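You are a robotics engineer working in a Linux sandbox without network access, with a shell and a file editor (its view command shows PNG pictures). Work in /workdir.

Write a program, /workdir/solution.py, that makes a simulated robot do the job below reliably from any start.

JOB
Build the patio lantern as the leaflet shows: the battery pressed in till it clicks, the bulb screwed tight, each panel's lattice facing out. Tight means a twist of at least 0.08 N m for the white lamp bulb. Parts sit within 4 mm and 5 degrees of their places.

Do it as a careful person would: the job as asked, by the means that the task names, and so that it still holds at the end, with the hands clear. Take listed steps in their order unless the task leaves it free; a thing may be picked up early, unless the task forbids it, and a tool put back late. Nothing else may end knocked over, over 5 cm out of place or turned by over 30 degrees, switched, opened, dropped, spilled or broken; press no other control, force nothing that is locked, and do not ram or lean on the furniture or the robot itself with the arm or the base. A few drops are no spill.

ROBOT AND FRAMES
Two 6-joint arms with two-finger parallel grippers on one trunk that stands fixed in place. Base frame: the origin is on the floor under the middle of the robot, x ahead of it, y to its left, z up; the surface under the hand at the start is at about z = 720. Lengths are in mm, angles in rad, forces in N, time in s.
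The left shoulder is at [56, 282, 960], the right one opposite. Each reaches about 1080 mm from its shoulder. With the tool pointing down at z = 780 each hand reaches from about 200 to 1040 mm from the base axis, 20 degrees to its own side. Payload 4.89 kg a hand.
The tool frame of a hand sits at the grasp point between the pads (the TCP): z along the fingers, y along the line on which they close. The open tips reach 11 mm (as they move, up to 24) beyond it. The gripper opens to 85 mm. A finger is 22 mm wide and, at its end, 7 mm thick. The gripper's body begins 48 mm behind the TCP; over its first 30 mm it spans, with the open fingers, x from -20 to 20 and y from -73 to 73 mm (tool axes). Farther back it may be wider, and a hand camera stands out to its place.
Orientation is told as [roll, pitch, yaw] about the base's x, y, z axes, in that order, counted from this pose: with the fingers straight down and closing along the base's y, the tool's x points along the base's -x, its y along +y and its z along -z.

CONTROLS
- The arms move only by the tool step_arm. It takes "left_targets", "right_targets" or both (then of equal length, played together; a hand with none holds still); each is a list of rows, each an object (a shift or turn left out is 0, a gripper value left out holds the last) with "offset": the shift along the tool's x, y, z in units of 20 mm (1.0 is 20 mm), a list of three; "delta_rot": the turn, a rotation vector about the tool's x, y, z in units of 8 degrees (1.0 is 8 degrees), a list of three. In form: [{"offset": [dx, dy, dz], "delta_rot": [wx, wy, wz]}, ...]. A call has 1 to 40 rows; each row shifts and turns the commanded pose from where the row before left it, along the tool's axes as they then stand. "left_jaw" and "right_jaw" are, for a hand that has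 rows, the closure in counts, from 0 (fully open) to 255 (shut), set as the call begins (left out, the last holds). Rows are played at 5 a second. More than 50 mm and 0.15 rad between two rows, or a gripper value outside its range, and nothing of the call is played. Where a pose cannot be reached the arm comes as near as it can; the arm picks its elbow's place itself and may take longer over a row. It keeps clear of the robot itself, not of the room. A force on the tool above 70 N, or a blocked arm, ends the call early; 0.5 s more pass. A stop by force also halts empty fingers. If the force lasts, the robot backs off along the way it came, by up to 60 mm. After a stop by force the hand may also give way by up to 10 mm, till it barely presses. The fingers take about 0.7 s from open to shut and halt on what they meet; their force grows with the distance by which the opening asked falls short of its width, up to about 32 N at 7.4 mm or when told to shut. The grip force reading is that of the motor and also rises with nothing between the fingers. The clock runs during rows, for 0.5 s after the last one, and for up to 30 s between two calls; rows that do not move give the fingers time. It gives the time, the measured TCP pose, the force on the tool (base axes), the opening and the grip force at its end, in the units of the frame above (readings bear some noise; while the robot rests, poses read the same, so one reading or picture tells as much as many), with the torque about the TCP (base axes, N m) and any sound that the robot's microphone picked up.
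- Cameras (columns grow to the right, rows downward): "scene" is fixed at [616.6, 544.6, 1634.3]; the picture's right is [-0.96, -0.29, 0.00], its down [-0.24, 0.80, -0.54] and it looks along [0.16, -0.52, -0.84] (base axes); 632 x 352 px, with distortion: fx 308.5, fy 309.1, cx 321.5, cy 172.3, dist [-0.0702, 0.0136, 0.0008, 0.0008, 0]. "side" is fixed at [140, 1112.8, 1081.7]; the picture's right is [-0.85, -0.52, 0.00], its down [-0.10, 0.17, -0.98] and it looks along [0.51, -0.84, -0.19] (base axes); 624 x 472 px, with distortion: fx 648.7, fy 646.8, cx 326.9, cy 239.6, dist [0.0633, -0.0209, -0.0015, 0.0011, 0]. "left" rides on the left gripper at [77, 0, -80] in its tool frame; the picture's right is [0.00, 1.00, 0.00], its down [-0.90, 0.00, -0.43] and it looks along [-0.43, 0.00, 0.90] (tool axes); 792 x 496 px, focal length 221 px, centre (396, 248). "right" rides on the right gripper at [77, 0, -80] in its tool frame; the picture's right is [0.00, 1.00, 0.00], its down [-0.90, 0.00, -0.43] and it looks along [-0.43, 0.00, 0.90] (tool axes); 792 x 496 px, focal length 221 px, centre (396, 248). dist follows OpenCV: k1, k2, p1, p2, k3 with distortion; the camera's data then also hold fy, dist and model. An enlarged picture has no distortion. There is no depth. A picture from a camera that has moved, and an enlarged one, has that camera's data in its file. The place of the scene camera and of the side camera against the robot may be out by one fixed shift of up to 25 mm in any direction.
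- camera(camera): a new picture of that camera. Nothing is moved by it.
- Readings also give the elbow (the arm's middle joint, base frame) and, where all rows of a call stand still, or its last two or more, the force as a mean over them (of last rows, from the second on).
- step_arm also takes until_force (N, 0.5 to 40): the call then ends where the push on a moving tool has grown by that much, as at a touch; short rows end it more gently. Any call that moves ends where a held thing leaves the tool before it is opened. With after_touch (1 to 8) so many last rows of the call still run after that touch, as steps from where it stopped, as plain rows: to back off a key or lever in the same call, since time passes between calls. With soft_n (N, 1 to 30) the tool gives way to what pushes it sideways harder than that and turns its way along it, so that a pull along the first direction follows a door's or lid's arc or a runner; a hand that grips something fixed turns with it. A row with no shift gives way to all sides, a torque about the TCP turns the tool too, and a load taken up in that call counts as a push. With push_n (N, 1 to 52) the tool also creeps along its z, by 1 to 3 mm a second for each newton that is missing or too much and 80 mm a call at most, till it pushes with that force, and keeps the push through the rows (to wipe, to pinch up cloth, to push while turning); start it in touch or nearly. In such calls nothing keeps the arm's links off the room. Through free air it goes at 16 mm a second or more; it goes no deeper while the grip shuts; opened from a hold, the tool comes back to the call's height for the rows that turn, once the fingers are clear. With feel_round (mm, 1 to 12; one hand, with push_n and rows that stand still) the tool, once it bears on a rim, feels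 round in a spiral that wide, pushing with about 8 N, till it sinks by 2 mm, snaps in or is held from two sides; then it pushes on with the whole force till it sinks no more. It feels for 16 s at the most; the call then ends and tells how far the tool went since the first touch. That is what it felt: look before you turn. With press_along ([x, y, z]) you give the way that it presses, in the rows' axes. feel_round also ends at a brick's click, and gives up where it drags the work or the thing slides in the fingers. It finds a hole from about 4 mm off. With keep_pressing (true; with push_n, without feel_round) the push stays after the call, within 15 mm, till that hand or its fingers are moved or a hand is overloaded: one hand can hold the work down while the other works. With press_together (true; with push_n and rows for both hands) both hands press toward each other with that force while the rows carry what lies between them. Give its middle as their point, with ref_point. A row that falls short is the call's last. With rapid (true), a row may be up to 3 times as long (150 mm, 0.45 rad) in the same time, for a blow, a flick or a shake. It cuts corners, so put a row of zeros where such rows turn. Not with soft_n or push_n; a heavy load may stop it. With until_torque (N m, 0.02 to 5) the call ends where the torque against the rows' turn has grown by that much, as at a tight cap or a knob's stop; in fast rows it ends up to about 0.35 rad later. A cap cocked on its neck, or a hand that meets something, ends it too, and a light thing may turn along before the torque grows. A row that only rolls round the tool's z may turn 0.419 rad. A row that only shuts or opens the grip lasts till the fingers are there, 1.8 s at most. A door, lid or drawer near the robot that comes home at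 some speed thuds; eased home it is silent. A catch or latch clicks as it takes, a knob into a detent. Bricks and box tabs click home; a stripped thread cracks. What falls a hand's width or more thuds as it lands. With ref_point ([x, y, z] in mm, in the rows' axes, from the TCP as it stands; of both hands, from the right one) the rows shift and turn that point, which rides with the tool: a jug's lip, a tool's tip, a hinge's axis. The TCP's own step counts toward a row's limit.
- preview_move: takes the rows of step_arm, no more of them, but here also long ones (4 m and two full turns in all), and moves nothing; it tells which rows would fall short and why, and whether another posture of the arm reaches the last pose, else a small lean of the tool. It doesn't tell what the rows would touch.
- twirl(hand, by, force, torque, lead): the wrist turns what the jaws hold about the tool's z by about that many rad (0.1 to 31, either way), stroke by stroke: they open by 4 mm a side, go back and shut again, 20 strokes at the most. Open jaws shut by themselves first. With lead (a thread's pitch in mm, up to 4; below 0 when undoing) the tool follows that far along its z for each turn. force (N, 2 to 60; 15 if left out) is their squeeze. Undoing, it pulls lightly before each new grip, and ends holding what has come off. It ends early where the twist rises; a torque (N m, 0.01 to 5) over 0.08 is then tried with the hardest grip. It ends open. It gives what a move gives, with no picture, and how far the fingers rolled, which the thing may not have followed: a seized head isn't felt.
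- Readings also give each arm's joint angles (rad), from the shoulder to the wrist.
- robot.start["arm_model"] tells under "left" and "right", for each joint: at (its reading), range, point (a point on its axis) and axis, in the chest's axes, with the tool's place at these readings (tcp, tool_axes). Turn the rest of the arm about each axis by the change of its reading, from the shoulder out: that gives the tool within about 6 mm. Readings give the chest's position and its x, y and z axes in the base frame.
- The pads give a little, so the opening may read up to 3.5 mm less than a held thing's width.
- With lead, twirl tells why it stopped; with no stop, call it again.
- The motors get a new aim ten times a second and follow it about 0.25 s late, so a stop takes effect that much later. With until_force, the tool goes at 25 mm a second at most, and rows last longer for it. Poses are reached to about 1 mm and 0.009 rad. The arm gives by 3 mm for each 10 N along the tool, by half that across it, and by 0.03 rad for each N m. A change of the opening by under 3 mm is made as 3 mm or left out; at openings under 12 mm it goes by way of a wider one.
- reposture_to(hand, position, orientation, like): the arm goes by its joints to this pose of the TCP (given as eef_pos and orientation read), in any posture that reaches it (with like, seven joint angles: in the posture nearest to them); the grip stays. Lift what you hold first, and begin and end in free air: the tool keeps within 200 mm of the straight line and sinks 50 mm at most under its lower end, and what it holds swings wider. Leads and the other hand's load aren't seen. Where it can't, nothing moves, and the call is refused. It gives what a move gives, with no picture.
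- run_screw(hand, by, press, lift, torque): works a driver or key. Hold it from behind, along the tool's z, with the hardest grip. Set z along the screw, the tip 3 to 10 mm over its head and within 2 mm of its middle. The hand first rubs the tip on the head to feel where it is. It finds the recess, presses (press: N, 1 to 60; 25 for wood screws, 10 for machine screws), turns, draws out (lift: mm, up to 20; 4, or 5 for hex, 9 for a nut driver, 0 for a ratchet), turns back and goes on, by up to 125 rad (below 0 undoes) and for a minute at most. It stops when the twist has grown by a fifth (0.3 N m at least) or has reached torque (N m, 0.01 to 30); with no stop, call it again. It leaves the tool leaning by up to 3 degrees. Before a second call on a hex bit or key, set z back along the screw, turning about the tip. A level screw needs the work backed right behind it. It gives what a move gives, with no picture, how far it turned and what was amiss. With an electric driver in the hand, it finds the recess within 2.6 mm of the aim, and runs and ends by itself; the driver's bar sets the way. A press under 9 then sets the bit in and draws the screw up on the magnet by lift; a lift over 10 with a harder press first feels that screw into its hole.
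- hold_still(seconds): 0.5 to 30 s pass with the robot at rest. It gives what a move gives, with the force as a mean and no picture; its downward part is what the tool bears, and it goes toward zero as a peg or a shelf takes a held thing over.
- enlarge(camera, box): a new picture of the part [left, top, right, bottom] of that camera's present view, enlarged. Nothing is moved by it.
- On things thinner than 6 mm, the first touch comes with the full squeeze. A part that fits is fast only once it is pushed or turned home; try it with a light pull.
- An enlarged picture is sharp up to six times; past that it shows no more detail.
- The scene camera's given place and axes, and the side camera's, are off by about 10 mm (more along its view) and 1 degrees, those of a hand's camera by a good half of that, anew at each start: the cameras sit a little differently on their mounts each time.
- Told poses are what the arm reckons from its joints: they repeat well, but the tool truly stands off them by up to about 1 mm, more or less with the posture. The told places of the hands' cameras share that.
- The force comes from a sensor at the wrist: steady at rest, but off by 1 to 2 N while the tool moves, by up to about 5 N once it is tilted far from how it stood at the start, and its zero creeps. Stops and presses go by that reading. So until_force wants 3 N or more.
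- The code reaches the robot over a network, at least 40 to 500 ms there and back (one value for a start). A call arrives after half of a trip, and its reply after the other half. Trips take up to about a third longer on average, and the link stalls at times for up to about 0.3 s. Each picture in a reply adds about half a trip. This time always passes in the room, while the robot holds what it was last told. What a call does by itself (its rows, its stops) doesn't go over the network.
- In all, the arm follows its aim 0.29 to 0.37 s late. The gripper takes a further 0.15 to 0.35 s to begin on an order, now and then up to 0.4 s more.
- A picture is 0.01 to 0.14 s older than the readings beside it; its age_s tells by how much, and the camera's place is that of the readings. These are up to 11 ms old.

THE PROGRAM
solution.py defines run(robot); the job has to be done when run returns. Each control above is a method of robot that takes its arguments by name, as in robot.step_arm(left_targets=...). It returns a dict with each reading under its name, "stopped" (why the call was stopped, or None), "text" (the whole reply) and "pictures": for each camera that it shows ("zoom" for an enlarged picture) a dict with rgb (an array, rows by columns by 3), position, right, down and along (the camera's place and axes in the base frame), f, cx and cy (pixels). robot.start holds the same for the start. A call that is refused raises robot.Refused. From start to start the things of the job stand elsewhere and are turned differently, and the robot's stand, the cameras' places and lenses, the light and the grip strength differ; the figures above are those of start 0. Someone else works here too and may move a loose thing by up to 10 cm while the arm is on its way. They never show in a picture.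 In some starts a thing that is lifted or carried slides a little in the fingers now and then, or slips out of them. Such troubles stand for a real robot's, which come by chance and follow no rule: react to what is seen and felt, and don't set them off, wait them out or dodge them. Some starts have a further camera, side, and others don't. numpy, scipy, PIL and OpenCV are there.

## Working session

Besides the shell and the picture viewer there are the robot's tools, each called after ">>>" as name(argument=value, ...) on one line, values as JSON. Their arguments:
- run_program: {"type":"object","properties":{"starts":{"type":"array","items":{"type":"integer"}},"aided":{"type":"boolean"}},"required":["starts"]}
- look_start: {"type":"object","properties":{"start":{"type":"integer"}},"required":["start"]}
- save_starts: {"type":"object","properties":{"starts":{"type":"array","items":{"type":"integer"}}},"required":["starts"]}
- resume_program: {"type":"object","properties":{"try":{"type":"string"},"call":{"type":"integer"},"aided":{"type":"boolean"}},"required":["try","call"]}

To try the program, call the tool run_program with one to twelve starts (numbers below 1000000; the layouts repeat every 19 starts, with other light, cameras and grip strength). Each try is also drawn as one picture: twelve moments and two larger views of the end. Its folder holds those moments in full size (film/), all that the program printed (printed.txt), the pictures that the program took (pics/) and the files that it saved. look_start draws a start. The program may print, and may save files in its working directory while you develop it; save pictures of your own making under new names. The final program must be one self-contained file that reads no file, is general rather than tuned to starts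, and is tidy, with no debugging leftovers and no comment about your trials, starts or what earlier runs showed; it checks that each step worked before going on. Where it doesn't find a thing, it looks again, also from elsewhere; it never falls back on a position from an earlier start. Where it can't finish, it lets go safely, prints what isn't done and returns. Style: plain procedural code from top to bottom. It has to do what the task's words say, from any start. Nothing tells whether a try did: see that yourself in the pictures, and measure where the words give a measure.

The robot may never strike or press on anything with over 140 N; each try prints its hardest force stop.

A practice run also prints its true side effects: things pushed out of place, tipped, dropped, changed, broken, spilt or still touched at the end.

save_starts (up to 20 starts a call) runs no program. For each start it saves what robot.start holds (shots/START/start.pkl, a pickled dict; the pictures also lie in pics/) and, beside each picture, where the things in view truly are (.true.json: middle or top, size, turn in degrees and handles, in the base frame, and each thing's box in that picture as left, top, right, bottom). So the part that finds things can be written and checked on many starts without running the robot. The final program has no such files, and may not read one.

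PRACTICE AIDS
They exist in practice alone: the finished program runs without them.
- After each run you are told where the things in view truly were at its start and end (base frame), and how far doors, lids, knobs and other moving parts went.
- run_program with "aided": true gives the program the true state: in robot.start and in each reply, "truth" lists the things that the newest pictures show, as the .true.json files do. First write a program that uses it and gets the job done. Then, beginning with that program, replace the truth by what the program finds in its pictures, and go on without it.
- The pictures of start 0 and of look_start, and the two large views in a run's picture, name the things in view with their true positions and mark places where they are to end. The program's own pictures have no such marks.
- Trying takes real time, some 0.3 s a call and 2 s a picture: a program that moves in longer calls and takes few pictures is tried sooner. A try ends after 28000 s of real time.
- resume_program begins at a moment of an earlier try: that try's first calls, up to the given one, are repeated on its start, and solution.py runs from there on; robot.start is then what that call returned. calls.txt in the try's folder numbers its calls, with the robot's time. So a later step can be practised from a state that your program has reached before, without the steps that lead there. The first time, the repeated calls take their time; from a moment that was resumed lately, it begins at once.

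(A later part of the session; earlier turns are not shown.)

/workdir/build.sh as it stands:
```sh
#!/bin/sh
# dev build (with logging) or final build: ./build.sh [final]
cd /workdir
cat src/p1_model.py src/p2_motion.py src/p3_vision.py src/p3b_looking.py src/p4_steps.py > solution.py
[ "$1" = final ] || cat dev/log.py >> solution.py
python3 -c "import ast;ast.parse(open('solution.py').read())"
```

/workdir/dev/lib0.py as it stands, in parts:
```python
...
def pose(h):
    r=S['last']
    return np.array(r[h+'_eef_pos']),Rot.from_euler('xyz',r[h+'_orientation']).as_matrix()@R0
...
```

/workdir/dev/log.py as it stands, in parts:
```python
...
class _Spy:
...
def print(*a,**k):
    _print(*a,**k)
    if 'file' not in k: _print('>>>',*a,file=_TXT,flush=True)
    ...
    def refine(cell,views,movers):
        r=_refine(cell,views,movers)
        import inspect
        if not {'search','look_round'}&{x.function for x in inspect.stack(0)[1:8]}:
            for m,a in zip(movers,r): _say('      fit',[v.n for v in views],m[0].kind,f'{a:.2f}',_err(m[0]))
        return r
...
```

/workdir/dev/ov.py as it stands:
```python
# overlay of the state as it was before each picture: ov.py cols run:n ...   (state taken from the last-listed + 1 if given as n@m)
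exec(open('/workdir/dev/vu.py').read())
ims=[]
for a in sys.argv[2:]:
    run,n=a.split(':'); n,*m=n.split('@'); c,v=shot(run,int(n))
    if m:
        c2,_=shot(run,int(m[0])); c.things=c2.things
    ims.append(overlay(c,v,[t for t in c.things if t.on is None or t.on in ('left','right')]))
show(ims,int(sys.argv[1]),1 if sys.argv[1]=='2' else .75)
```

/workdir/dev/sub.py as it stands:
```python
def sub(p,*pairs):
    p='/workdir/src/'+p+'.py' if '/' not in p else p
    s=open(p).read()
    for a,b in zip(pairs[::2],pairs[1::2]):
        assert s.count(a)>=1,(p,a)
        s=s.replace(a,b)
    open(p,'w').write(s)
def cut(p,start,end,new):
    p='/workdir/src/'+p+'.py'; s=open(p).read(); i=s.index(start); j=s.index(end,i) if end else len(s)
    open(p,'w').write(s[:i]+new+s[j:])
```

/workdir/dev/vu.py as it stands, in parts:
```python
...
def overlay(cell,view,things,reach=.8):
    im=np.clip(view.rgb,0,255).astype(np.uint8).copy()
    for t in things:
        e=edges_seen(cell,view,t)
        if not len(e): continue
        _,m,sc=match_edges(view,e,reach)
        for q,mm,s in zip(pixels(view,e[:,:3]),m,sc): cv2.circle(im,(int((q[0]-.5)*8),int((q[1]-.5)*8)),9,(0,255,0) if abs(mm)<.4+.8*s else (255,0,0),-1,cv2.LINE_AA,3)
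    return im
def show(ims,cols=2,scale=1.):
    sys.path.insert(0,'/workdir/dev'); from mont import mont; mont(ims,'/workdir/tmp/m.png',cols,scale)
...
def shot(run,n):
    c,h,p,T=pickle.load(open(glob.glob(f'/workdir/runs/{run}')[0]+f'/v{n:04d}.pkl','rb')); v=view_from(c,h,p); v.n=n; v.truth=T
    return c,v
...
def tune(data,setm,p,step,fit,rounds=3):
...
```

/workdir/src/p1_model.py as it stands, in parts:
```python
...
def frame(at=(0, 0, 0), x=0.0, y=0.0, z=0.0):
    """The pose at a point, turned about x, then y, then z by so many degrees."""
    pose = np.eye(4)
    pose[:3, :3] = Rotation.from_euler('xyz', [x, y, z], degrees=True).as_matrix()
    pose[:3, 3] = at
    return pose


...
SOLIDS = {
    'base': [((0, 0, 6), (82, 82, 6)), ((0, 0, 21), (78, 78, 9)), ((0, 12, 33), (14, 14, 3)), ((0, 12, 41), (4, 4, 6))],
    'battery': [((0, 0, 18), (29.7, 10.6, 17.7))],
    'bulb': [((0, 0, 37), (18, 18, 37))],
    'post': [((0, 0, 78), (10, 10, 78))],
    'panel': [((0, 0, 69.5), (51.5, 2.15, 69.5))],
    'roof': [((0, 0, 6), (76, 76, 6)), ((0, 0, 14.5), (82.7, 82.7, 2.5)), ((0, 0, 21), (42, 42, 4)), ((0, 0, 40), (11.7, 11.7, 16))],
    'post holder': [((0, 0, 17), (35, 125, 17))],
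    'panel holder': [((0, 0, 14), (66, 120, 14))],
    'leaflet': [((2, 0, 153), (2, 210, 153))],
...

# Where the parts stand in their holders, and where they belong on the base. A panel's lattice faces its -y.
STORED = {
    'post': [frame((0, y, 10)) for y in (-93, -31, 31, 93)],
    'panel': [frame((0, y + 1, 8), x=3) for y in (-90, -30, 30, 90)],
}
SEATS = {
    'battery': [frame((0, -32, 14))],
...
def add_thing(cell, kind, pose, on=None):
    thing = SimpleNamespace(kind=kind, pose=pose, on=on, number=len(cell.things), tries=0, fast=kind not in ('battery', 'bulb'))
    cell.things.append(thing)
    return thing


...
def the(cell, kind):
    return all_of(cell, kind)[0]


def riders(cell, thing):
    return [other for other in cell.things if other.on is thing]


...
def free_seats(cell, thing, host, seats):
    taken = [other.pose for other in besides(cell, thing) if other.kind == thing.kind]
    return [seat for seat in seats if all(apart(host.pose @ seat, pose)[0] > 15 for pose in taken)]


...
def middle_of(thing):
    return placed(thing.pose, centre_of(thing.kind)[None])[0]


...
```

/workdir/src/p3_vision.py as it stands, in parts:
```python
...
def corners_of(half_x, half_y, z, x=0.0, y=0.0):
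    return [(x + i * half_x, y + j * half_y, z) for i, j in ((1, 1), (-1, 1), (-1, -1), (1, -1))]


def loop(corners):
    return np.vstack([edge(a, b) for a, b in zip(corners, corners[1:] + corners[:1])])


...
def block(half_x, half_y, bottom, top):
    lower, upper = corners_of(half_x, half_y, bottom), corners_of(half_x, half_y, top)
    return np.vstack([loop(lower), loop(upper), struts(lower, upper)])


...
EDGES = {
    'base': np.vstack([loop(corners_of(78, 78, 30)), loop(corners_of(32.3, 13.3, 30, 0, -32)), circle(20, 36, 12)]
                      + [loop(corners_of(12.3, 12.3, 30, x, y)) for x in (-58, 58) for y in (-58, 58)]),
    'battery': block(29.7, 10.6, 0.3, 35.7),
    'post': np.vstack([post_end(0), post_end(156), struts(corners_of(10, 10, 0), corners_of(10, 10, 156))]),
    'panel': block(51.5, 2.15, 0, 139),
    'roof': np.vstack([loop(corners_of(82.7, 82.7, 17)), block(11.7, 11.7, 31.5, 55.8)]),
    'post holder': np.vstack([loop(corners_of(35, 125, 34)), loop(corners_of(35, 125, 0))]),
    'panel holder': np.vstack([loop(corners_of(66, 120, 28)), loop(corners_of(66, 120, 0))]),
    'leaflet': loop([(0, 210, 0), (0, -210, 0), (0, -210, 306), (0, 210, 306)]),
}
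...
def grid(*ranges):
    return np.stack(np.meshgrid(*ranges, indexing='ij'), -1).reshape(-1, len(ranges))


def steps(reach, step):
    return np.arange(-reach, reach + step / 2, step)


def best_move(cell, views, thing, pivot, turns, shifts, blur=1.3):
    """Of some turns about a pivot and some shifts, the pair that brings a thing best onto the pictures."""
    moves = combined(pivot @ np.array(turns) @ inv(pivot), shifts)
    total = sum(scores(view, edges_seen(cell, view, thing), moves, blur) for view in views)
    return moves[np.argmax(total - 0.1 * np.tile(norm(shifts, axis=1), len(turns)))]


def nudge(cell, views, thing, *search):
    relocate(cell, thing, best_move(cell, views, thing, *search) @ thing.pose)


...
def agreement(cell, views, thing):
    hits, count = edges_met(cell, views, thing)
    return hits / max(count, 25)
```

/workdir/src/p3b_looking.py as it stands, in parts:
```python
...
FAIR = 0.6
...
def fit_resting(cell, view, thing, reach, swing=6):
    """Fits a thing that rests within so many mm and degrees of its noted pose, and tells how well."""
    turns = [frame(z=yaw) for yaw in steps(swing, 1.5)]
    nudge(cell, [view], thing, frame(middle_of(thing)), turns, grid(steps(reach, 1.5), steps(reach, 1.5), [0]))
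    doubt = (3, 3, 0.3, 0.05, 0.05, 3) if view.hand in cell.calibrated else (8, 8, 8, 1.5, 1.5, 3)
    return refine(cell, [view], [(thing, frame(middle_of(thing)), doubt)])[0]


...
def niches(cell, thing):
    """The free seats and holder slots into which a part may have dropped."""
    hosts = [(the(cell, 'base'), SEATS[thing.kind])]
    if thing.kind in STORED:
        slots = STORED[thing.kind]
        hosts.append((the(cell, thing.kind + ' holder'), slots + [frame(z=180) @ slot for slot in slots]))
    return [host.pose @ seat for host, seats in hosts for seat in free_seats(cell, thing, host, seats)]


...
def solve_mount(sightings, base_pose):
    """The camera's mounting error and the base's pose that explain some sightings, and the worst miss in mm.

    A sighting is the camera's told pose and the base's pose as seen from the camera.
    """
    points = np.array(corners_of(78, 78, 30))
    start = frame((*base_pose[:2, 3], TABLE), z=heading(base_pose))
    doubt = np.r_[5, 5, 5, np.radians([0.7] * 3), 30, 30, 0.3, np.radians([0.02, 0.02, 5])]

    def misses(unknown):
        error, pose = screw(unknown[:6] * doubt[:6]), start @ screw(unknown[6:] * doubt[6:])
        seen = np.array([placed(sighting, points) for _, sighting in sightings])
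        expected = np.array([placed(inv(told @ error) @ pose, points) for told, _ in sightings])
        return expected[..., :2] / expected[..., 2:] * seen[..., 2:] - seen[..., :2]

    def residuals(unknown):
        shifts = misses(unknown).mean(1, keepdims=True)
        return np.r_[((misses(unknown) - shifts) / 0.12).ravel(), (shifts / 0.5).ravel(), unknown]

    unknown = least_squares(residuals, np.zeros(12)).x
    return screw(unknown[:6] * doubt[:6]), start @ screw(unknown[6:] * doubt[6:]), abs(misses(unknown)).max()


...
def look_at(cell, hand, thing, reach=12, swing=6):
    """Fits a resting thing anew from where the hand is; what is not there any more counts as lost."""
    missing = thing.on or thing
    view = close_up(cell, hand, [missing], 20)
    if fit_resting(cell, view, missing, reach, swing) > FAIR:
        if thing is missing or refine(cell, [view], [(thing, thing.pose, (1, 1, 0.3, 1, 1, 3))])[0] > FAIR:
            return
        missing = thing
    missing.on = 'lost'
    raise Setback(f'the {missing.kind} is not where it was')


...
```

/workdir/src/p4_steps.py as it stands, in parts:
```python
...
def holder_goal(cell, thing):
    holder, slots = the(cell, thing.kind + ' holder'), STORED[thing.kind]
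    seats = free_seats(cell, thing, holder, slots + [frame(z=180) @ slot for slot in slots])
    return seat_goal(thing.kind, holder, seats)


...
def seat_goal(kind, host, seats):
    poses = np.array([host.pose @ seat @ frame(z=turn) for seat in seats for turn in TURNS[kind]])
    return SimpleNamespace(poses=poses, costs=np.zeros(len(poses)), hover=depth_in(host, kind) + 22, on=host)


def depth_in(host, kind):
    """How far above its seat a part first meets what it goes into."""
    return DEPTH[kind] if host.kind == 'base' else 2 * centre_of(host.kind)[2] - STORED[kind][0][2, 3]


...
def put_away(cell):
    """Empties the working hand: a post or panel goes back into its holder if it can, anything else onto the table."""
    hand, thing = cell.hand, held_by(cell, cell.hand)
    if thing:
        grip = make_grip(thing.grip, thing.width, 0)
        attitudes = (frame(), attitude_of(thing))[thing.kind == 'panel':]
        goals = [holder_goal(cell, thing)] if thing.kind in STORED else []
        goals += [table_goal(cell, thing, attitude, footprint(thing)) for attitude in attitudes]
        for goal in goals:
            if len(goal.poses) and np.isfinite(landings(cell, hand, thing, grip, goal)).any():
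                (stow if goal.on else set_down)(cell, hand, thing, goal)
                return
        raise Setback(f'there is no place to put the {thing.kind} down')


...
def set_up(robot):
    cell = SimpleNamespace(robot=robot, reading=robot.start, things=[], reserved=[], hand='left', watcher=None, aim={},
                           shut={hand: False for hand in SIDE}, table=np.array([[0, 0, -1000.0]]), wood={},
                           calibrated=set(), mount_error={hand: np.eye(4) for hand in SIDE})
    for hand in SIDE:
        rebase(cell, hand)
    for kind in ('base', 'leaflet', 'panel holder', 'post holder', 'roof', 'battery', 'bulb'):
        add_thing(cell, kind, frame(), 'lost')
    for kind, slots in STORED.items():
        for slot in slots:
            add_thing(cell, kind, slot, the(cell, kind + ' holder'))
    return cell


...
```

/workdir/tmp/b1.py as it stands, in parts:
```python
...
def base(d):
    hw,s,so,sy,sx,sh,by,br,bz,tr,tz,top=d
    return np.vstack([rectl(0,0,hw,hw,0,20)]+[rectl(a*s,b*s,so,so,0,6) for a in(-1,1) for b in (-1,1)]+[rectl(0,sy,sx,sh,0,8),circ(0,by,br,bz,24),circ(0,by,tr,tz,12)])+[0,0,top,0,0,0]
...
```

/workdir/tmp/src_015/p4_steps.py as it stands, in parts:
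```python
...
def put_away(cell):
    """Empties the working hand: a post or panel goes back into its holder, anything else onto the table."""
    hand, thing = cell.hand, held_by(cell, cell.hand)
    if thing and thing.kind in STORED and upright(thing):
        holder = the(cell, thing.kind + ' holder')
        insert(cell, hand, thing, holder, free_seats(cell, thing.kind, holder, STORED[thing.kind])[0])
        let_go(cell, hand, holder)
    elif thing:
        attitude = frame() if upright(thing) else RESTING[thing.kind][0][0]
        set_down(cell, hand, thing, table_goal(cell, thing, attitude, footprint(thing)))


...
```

View /workdir/tmp/m.png

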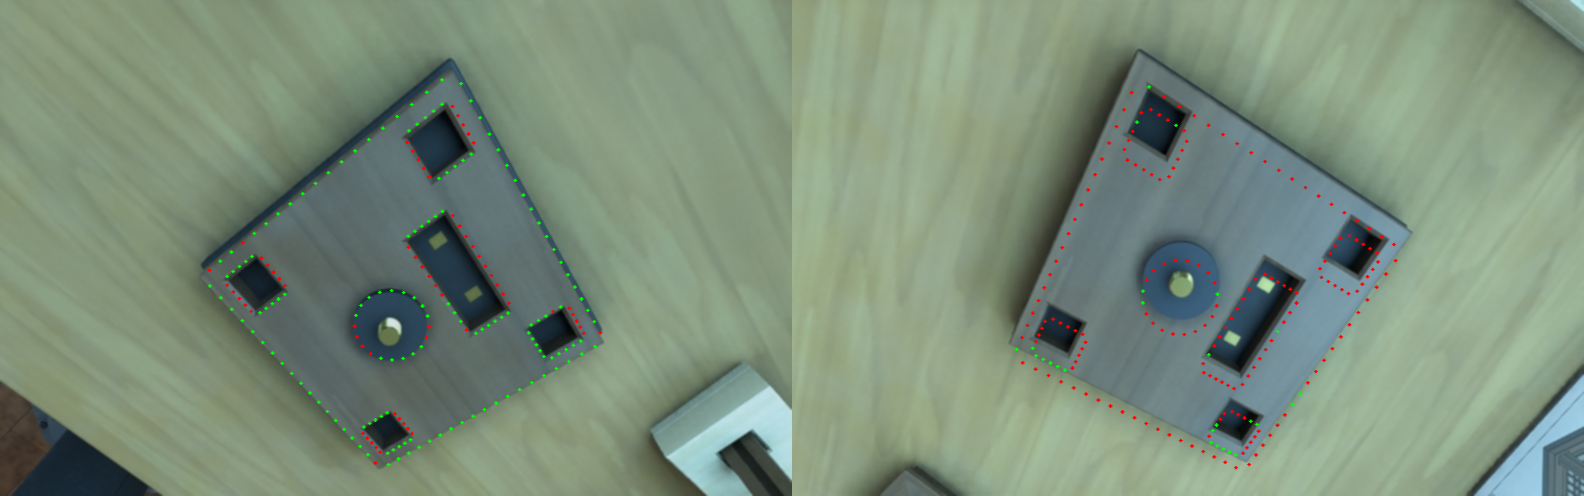

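```bash
cd /workdir && for r in runs/015_* runs/014_* runs/013_*; do echo $r $(stat -c %y $r/solution.py | cut -c12-19) $(stat -c %y $r/pics/* | sort | head -1| cut -c12-19) $(stat -c %y $r/trace.txt | cut -c12-19); done; ls -l --time-style=full-iso runs/015_*/v0003.pkl; nproc; free -g | head -2
```

```text
runs/015_start11 06:30:35 00:00:00 06:50:14
runs/015_start3 06:30:35 00:00:00 06:48:52
runs/015_start7 06:30:36 00:00:00 06:38:48
runs/015_start9 06:30:37 00:00:00 06:55:50
runs/014_start0 05:57:28 00:00:00 06:12:33
runs/014_start7 05:57:28 00:00:00 06:18:15
runs/013_start0 05:48:56 00:00:00 05:51:47
runs/013_start5 05:48:56 00:00:00 05:52:13
-rw-r--r-- 1 agent agent 1187344 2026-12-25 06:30:41.341614490 +0000 runs/015_start11/v0003.pkl
-rw-r--r-- 1 agent agent 1187344 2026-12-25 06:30:44.384065674 +0000 runs/015_start3/v0003.pkl
-rw-r--r-- 1 agent agent 1187344 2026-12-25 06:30:41.775795737 +0000 runs/015_start7/v0003.pkl
-rw-r--r-- 1 agent agent 1187174 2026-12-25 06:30:43.512737946 +0000 runs/015_start9/v0003.pkl
2
               total        used        free      shared  buff/cache   available
Mem:               3           0           3           0           0           3
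```

```bash
cd /workdir; python3 dev/ov.py 2 016_start3:405@414 016_start3:417@418 016_start3:418@423 016_start3:424 2>&1 | tail -3; python3 dev/ov.py 2 016_start3:405 016_start3:417 016_start3:418 016_start3:424
```

```text
(no output)
```

View /workdir/tmp/m.png

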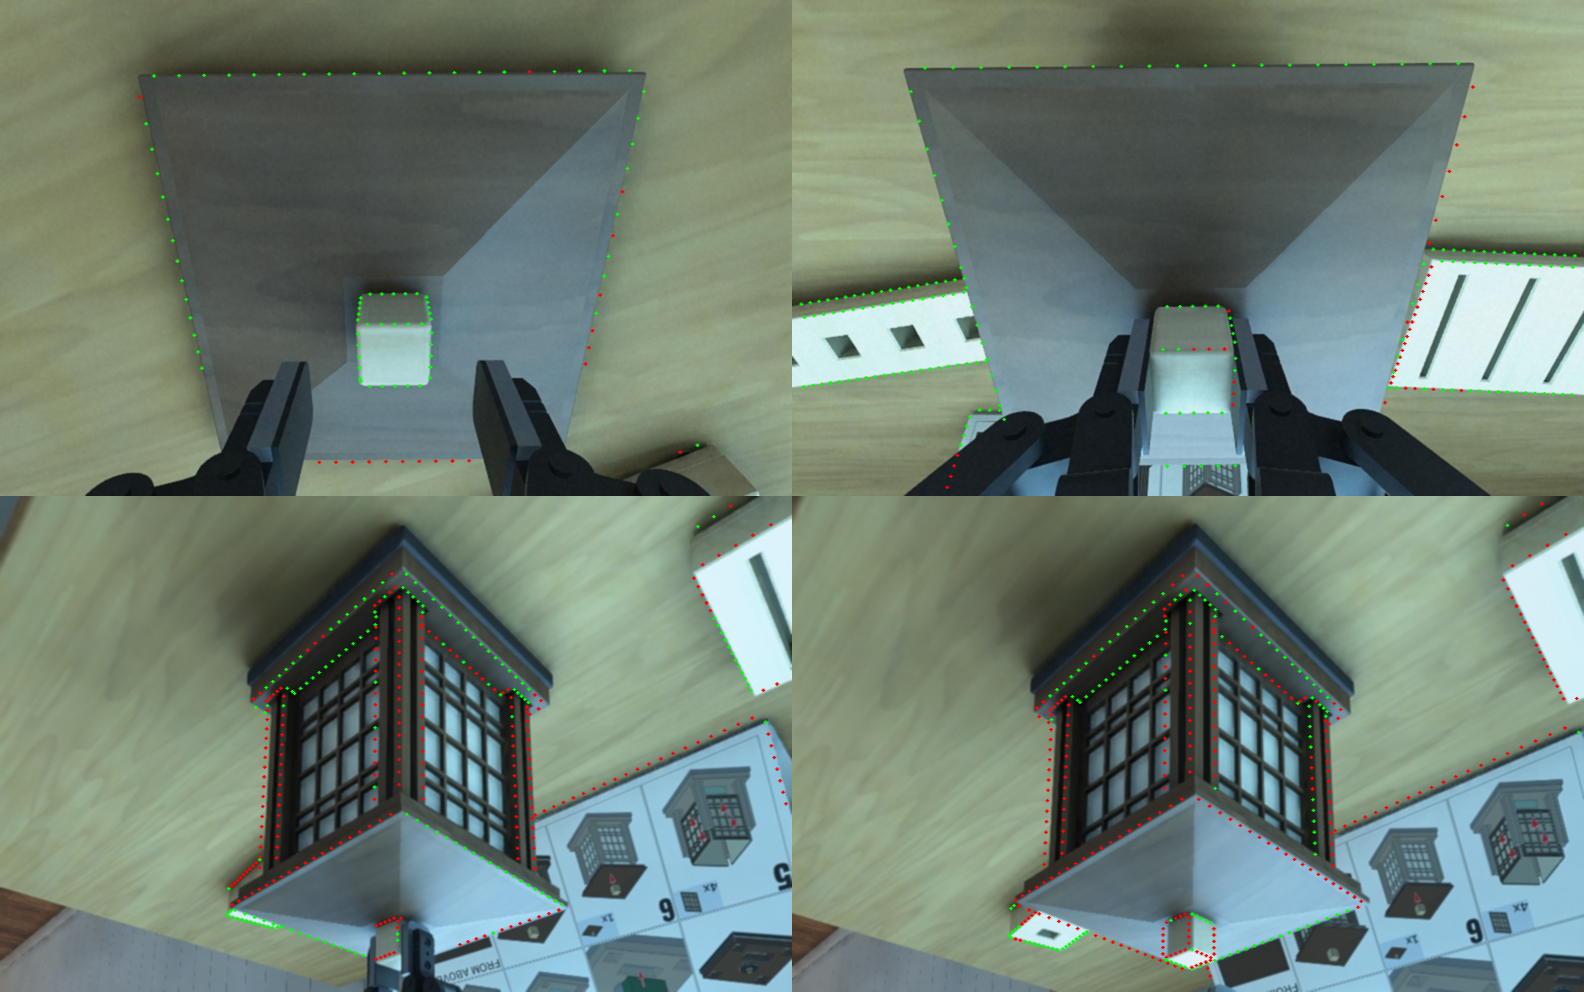

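```bash
cd /workdir && cat > dev/t_roof.py <<'E'
exec(open('/workdir/dev/vu.py').read())
R='016_start3'
def setm(p):
    EDGES['roof']=np.vstack([loop(corners_of(p['h'],p['h'],p['t'])),loop(corners_of(p['h'],p['h'],p['b'])),block(p['k'],p['k'],p['kb'],p['kt'])])
    SOLIDS['roof']=[((0,0,p['b']/2),(76,76,p['b']/2)),((0,0,(p['t']+p['b'])/2),(p['h'],p['h'],(p['t']-p['b'])/2)),((0,0,21),(42,42,4)),((0,0,40),(p['k'],p['k'],p['kt']-40))]
data=[]
for n in (403,405):
    c,v=shot(R,n); data.append((c,[v],the(c,'roof')))
for n in (414,417,423):
    c,v=shot(R,n); _,w=shot(R,n+1); host=the(c,'base')
    sideways=grid(steps(5,1),steps(5,1),[0])
    slip=best_move(c,[w],host,frame(),[frame()],sideways@w.pose[:3,:3].T); w.pose=inv(slip)@w.pose
    refine(c,[w],[(host,host.pose,(.01,)*6)])
    data.append((c,[v,w],the(c,'roof')))
def fit(c,vs,t):
    refine(c,vs,[(t,t.pose,(2,2,.1,.05,.05,2) if len(vs)==1 else (2,2,2,1,1,1))])
p=tune(data,setm,dict(h=82.7,t=16,b=10,k=11.7,kb=31.5,kt=55.8),dict(h=.4,t=1,b=1,k=.3,kb=1,kt=.6),fit,2)
ims=[]
for c,vs,t in data:
    z=t.pose[2,3]; fit(c,vs,t); print(t.pose[:3,3],z,[x['centre'] for x in vs[-1].truth['lantern roof']]); ims.append(overlay(c,vs[-1],[t]))
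show(ims[1:],2)
E
time python3 dev/t_roof.py
```

```text
start 0.6437577876709788
0.684 {'h': 82.7, 't': 16, 'b': 12.0, 'k': 11.7, 'kb': 31.5, 'kt': 55.8}
0.684 {'h': 82.7, 't': 16, 'b': 12.5, 'k': 11.7, 'kb': 31.5, 'kt': 55.8}
[ 675.69 -254.3   719.98] 719.9972880932484 [[675.0, -254.0, 748.0]]
[ 675.43 -254.45  719.81] 719.8193414867839 [[675.0, -254.0, 748.0]]
[753.3   32.94 911.42] 911.5336373089382 [[753.0, 34.0, 940.0]]
[752.48  32.15 897.03] 896.6634435251134 [[752.0, 34.0, 926.0]]
[752.63  32.86 878.49] 878.8793319794263 [[752.0, 34.0, 907.0]]
real	0m6.468s
user	0m6.473s
sys	0m0.075s
```

View /workdir/tmp/m.png

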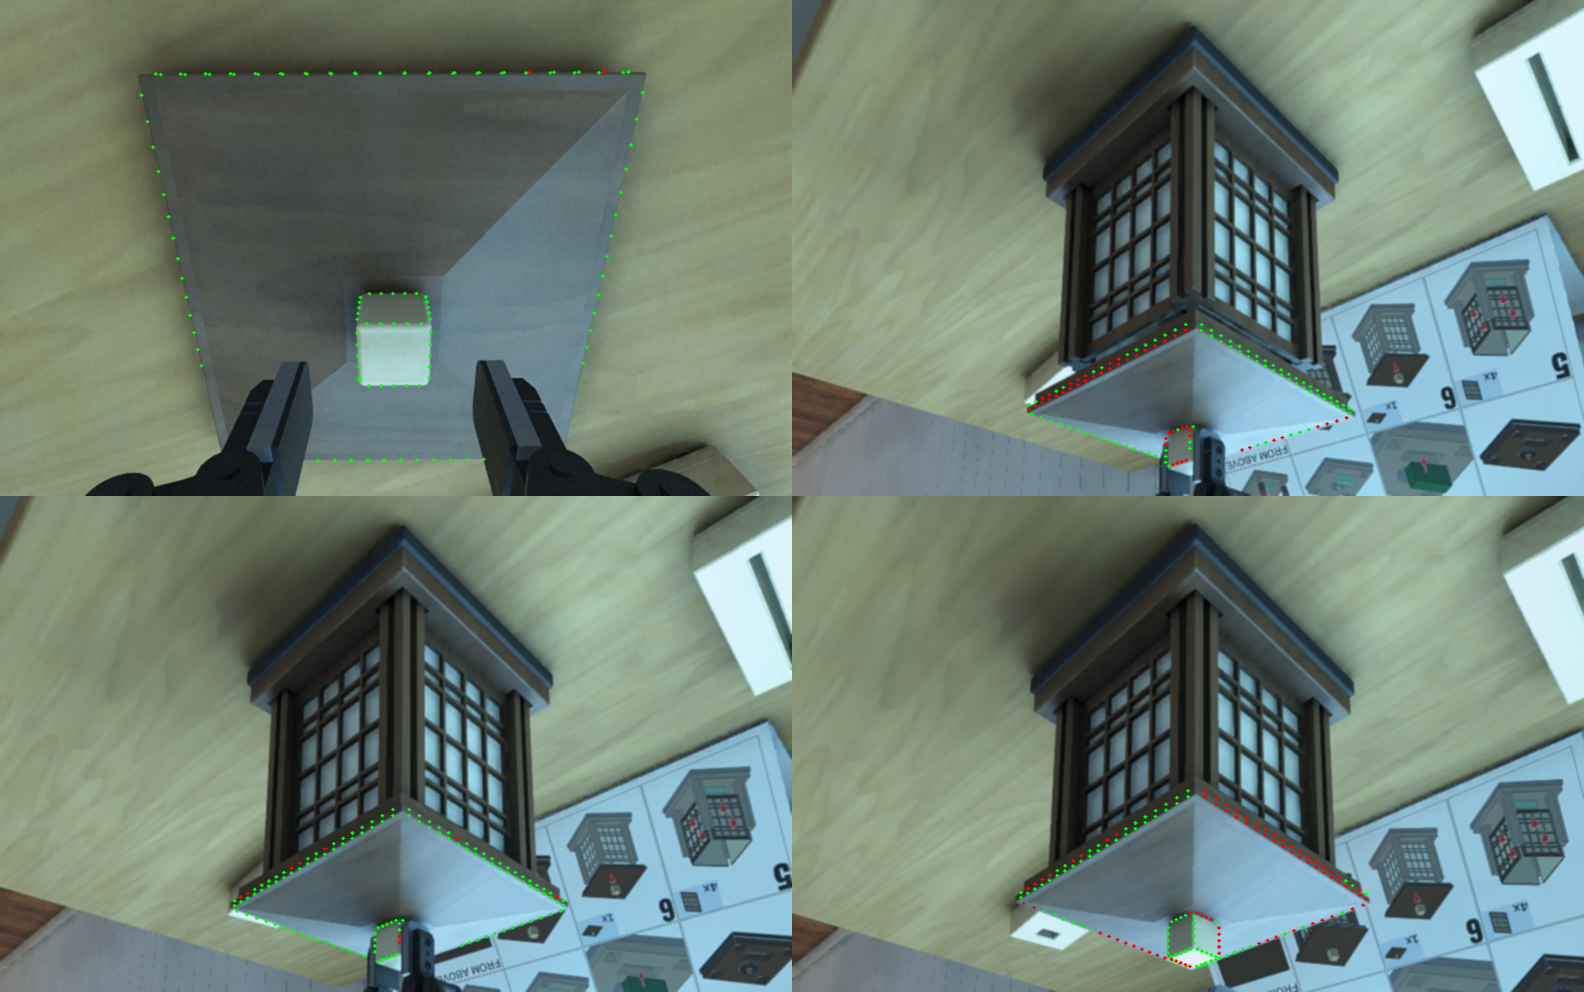

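```bash
cd /workdir && grep -n "fit .* \(panel\|post\) holder" runs/016_start3/trace.txt | cut -c1-120 | tail -22; cat > dev/t_hold.py <<'E'
exec(open('/workdir/dev/vu.py').read())
import re
def getdata(kind):
    data=[]
    for R in ('016_start3',):
        ns=[int(m) for m in re.findall(r'fit \[(\d+)\] '+kind,open(f'runs/{R}/trace.txt').read())]
        for n in ns[::2]+[417]:
            c,v=shot(R,n); t=the(c,kind); fit_resting(c,v,t,4,3)
            data.append((c,[v],t))
    return data
def fit(c,vs,t): refine(c,vs,[(t,t.pose,(2,2,.3,.05,.05,2))])
def setm(p):
    EDGES['panel holder']=np.vstack([loop(corners_of(p['x'],p['y'],p['t'])),loop(corners_of(p['x'],p['y'],0))]+[loop(corners_of(p['sx'],p['sy'],p['t'],0,y+p['o'])) for y in (-90,-30,30,90)])
    SOLIDS['panel holder']=[((0,0,p['t']/2),(p['x'],p['y'],p['t']/2))]
data=getdata('panel holder')
p=tune(data,setm,dict(x=66,y=120,t=28,sx=54,sy=3.5,o=0),dict(x=1,y=1,t=1,sx=1,sy=.6,o=.6),fit,2)
ims=[]
for c,vs,t in data[-3:]:
    fit(c,vs,t); print(t.pose[:3,3],agreement(c,vs,t)); ims.append(overlay(c,vs[-1],[t]))
def setm(p):
    EDGES['post holder']=np.vstack([loop(corners_of(p['x'],p['y'],p['t'])),loop(corners_of(p['x'],p['y'],0))]+[loop(corners_of(p['s'],p['s'],p['t'],0,y)) for y in (-93,-31,31,93)])
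data=getdata('post holder')
p=tune(data,setm,dict(x=35,y=125,t=34,s=11),dict(x=1,y=1,t=1,s=.6),fit,2)
for c,vs,t in data[-2:-1]:
    fit(c,vs,t); print(t.pose[:3,3],agreement(c,vs,t)); ims.append(overlay(c,vs[-1],[t]))
show(ims,2)
E
time python3 dev/t_hold.py
```

```text
406:      fit [211] post holder 0.96 d=[ 0.3 -0.7 -0.3] yaw=-0.5 tilt=0.0/0
438:      fit [235] post holder 0.99 d=[ 0.4 -1.1 -0.4] yaw=-0.5 tilt=0.0/0
469:      fit [258] post holder 0.99 d=[ 0.7 -1.7 -0.5] yaw=-0.6 tilt=0.0/0
501:      fit [282] post holder 0.96 d=[ 0.8 -1.2 -0.7] yaw=-0.5 tilt=0.0/0
535:      fit [308] panel holder 0.95 d=[ 1.9 -0.2 -0.1] yaw=0.2 tilt=0.0/0
566:      fit [331] panel holder 0.92 d=[ 2.1 -0.2 -0. ] yaw=0.3 tilt=0.0/0
597:      fit [354] panel holder 0.88 d=[ 2.1 -0.3  0. ] yaw=0.2 tilt=0.0/0
629:      fit [378] panel holder 0.79 d=[ 1.7 -0.5 -0.1] yaw=0.2 tilt=0.0/0
start 0.6122667102264675
0.759 {'x': 66, 'y': 119.0, 't': 26.0, 'sx': 55.0, 'sy': 2.9, 'o': 1.2}
0.79 {'x': 66.5, 'y': 119.0, 't': 25.5, 'sx': 55.0, 'sy': 3.1999999999999997, 'o': 1.5}
[876.18 345.85 719.86] 0.9875
[876.62 345.65 720.25] 0.9616613418530351
[876.58 344.04 719.84] 0.9934640522875817
start 0.7387288423564908
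0.743 {'x': 35, 'y': 125, 't': 35.0, 's': 11}
0.77 {'x': 34.5, 'y': 125, 't': 35.5, 's': 11}
[ 871.72 -251.91  719.27] 0.9627906976744186
real	0m9.848s
user	0m9.839s
sys	0m0.084s
```

View /workdir/tmp/m.png

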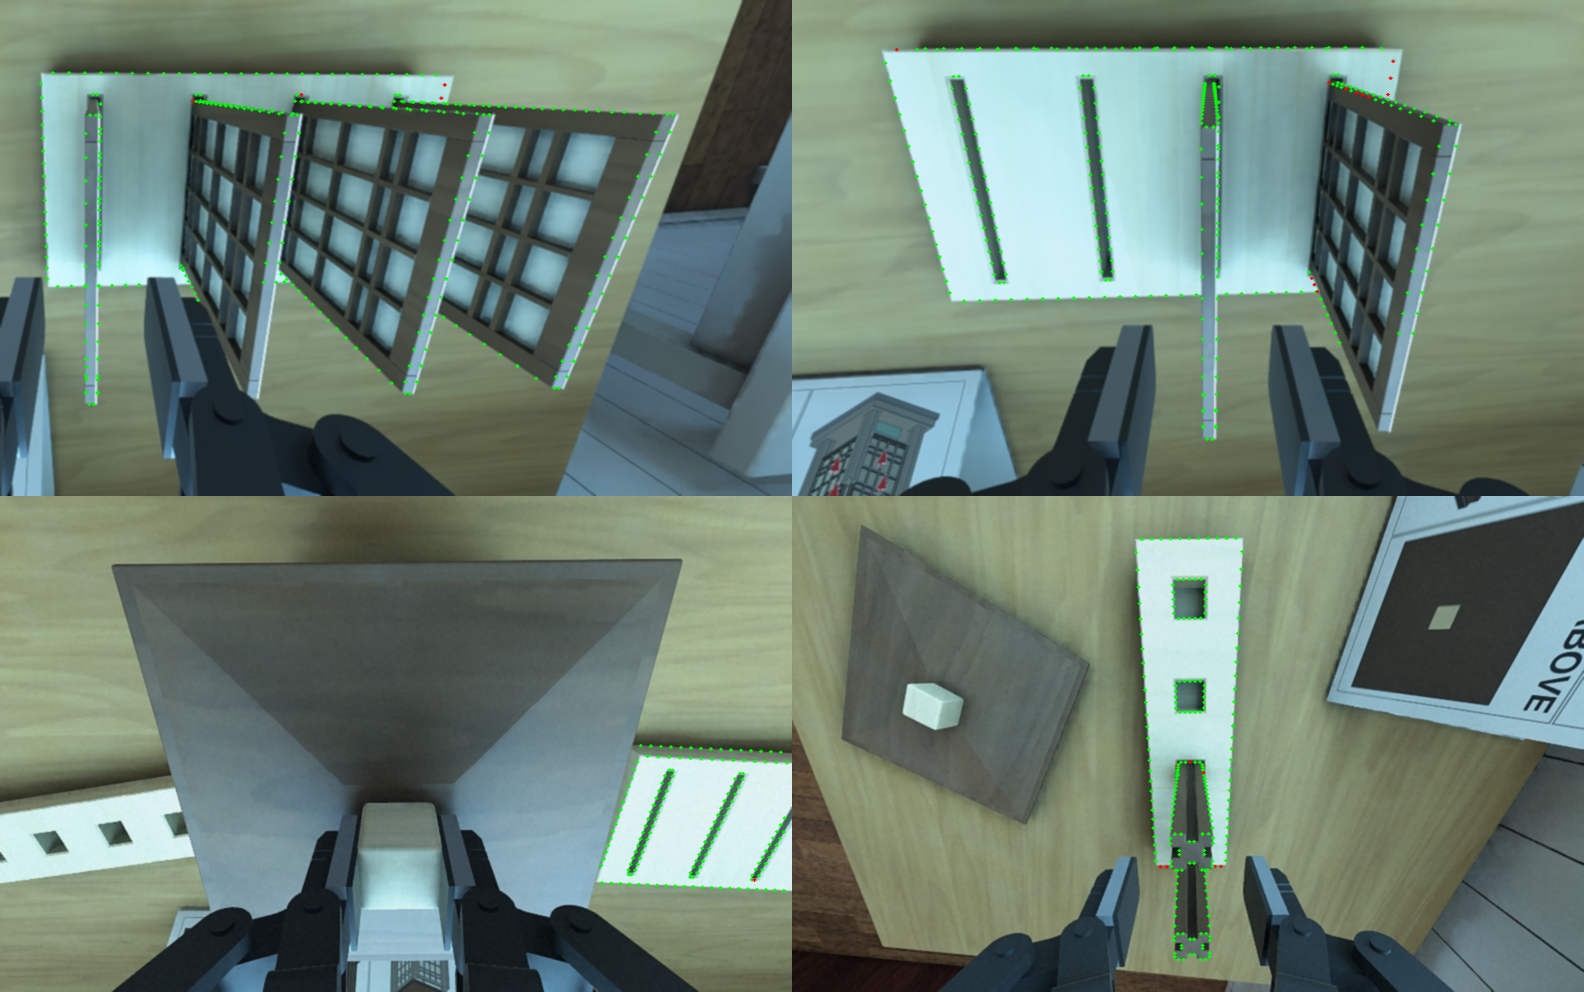

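```bash
cd /workdir && cat > dev/t_hold2.py <<'E'
exec(open('/workdir/dev/t_hold.py').read().split('def setm')[0])
data=getdata('panel holder')
for R in ('015_start3','015_start9','015_start11'):
    for n in [int(m) for m in re.findall(r'fit \[(\d+)\] panel holder 0.[89]',open(f'runs/{R}/trace.txt').read())][:4]:
        c,v=shot(R,n); t=the(c,'panel holder'); fit_resting(c,v,t,4,3); data.append((c,[v],t))
def setm(p):
    EDGES['panel holder']=np.vstack([loop(corners_of(p['x'],p['y'],p['t'])),loop(corners_of(p['x'],p['y'],0))]+[loop(corners_of(p['sx'],p['sy'],p['t'],0,y)) for y in (-90,-30,30,90)])
    SOLIDS['panel holder']=[((0,0,p['t']/2),(p['x'],p['y'],p['t']/2))]
    for c,vs,t in data:
        for r in riders(c,t):
            y=min((-90,-30,30,90),key=lambda y:abs((inv(t.pose)@r.pose)[1,3]-y)); r.pose=t.pose@frame((0,y+p['o'],p['z']),x=p['l'])
p=tune(data,setm,dict(x=66.5,y=120,t=26,sx=55,sy=3.2,o=-.5,z=8,l=3),dict(x=.6,y=1,t=1,sx=1,sy=.6,o=.6,z=.6,l=.3),fit,2)
for c,vs,t in data:
    fit(c,vs,t); print(t.pose[:3,3],agreement(c,vs,t))
E
time python3 dev/t_hold2.py
```

```text
start 0.7217931115642447
0.722 {'x': 66.5, 'y': 120, 't': 26, 'sx': 55, 'sy': 3.2, 'o': -0.5, 'z': 8, 'l': 3}
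0.74 {'x': 66.2, 'y': 120.5, 't': 26.5, 'sx': 55, 'sy': 3.2, 'o': -0.8, 'z': 8, 'l': 3}
[876.19 347.52 719.93] 0.990625
[876.6  347.46 720.1 ] 0.9743589743589743
[876.1  344.63 719.82] 0.9867549668874173
[875.88 347.33 719.7 ] 0.9775910364145658
[876.09 347.31 719.69] 0.993485342019544
[876.39 347.19 719.97] 0.9671232876712329
[876.22 347.5  719.76] 0.9678456591639871
[876.74 299.75 719.59] 0.9296875
[877.44 299.34 719.9 ] 0.9663865546218487
[876.93 298.39 719.64] 0.9339622641509434
[709.16 292.52 719.98] 0.9874371859296482
[708.24 292.2  719.83] 0.9856733524355301
[709.19 291.71 719.84] 0.9876160990712074
[709.45 291.1  719.89] 0.9678456591639871
real	0m34.277s
user	0m33.887s
sys	0m0.165s
```

```bash
cd /workdir && python3 - <<'E'
exec(open('/workdir/dev/sub.py').read())
sub('p1_model',
"((0, 0, 14.5), (82.7, 82.7, 2.5))","((0, 0, 14), (82.7, 82.7, 2))",
"'post holder': [((0, 0, 17), (35, 125, 17))]","'post holder': [((0, 0, 17.5), (34.6, 125, 17.5))]",
"'panel holder': [((0, 0, 14), (66, 120, 14))]","'panel holder': [((0, 0, 13.2), (66.2, 120.4, 13.2))]",
'''# Where the parts stand in their holders, and where they belong on the base. A panel's lattice faces its -y.
STORED = {
    'post': [frame((0, y, 10)) for y in (-93, -31, 31, 93)],
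    'panel': [frame((0, y + 1, 8), x=3) for y in (-90, -30, 30, 90)],
}
''','''# The slots of the holders, how the parts lean in them, and their seats on the base. A panel's lattice faces its -y.
SLOTS = {
    'post': [frame((0, y, 10)) for y in (-93, -31, 31, 93)],
    'panel': [frame((0, y, 8)) for y in (-90, -30, 30, 90)],
}
LEAN = {'post': frame(), 'panel': frame((0, -0.8, 0), x=3)}
''')
sub('p3_vision',
"loop(corners_of(82.7, 82.7, 17))","loop(corners_of(82.7, 82.7, 16))",
'''    'post holder': np.vstack([loop(corners_of(35, 125, 34)), loop(corners_of(35, 125, 0))]),
    'panel holder': np.vstack([loop(corners_of(66, 120, 28)), loop(corners_of(66, 120, 0))]),
''','''    'post holder': np.vstack([loop(corners_of(34.6, 125, z)) for z in (0, 35)]
                             + [loop(corners_of(11, 11, 35, 0, slot[1, 3])) for slot in SLOTS['post']]),
    'panel holder': np.vstack([loop(corners_of(66.2, 120.4, z)) for z in (0, 26.4)]
                              + [loop(corners_of(55, 3.2, 26.4, 0, slot[1, 3])) for slot in SLOTS['panel']]),
''')
sub('p3b_looking',
'''    nudge(cell, [view], thing, frame(middle_of(thing)), turns, grid(steps(reach, 1.5), steps(reach, 1.5), [0]))
    doubt = (3, 3, 0.3, 0.05, 0.05, 3) if view.hand in cell.calibrated else (8, 8, 8, 1.5, 1.5, 3)
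''','''    exact = view.hand in cell.calibrated
    shifts = grid(steps(reach, 1.5), steps(reach, 1.5), [0] if exact else steps(12, 4))
    nudge(cell, [view], thing, frame(middle_of(thing)), turns, shifts)
    doubt = (3, 3, 0.3, 0.05, 0.05, 3) if exact else (8, 8, 8, 1.5, 1.5, 3)
''',
'''        slots = STORED[thing.kind]
        hosts.append((the(cell, thing.kind + ' holder'), slots + [frame(z=180) @ slot for slot in slots]))
''','''        slots = [slot @ frame(z=turn) @ LEAN[thing.kind] for slot in SLOTS[thing.kind] for turn in (0, 180)]
        hosts.append((the(cell, thing.kind + ' holder'), slots))
''',
"in STORED","in SLOTS",
"doubt = np.r_[5, 5, 5, np.radians","doubt = np.r_[4, 4, 9, np.radians",
'''        if thing is missing or refine(cell, [view], [(thing, thing.pose, (1, 1, 0.3, 1, 1, 3))])[0] > FAIR:
            return
''','''        if thing is missing:
            return
        nudge(cell, [view], thing, thing.pose, [frame(x=lean) for lean in steps(7, 0.5)], np.zeros((1, 3)))
        if refine(cell, [view], [(thing, thing.pose, (1, 1, 0.3, 1, 1, 3))])[0] > FAIR:
            return
''')
sub('p4_steps',
'''    holder, slots = the(cell, thing.kind + ' holder'), STORED[thing.kind]
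    seats = free_seats(cell, thing, holder, slots + [frame(z=180) @ slot for slot in slots])
    return seat_goal(thing.kind, holder, seats)
''','''    holder = the(cell, thing.kind + ' holder')
    slots = [slot @ frame(z=turn) for slot in SLOTS[thing.kind] for turn in (0, 180)]
    return seat_goal(thing.kind, holder, free_seats(cell, thing, holder, slots))
''',
"STORED[kind][0][2, 3]","SLOTS[kind][0][2, 3]",
"thing.kind in STORED","thing.kind in SLOTS",
'''    for kind, slots in STORED.items():
        for slot in slots:
            add_thing(cell, kind, slot, the(cell, kind + ' holder'))''','''    for kind, slots in SLOTS.items():
        for slot in slots:
            add_thing(cell, kind, slot @ LEAN[kind], the(cell, kind + ' holder'))''')
E
grep -n STORED src/*.py; ./build.sh; rm -f runs/015_*/v0*.pkl
```

```text
(no output)
```

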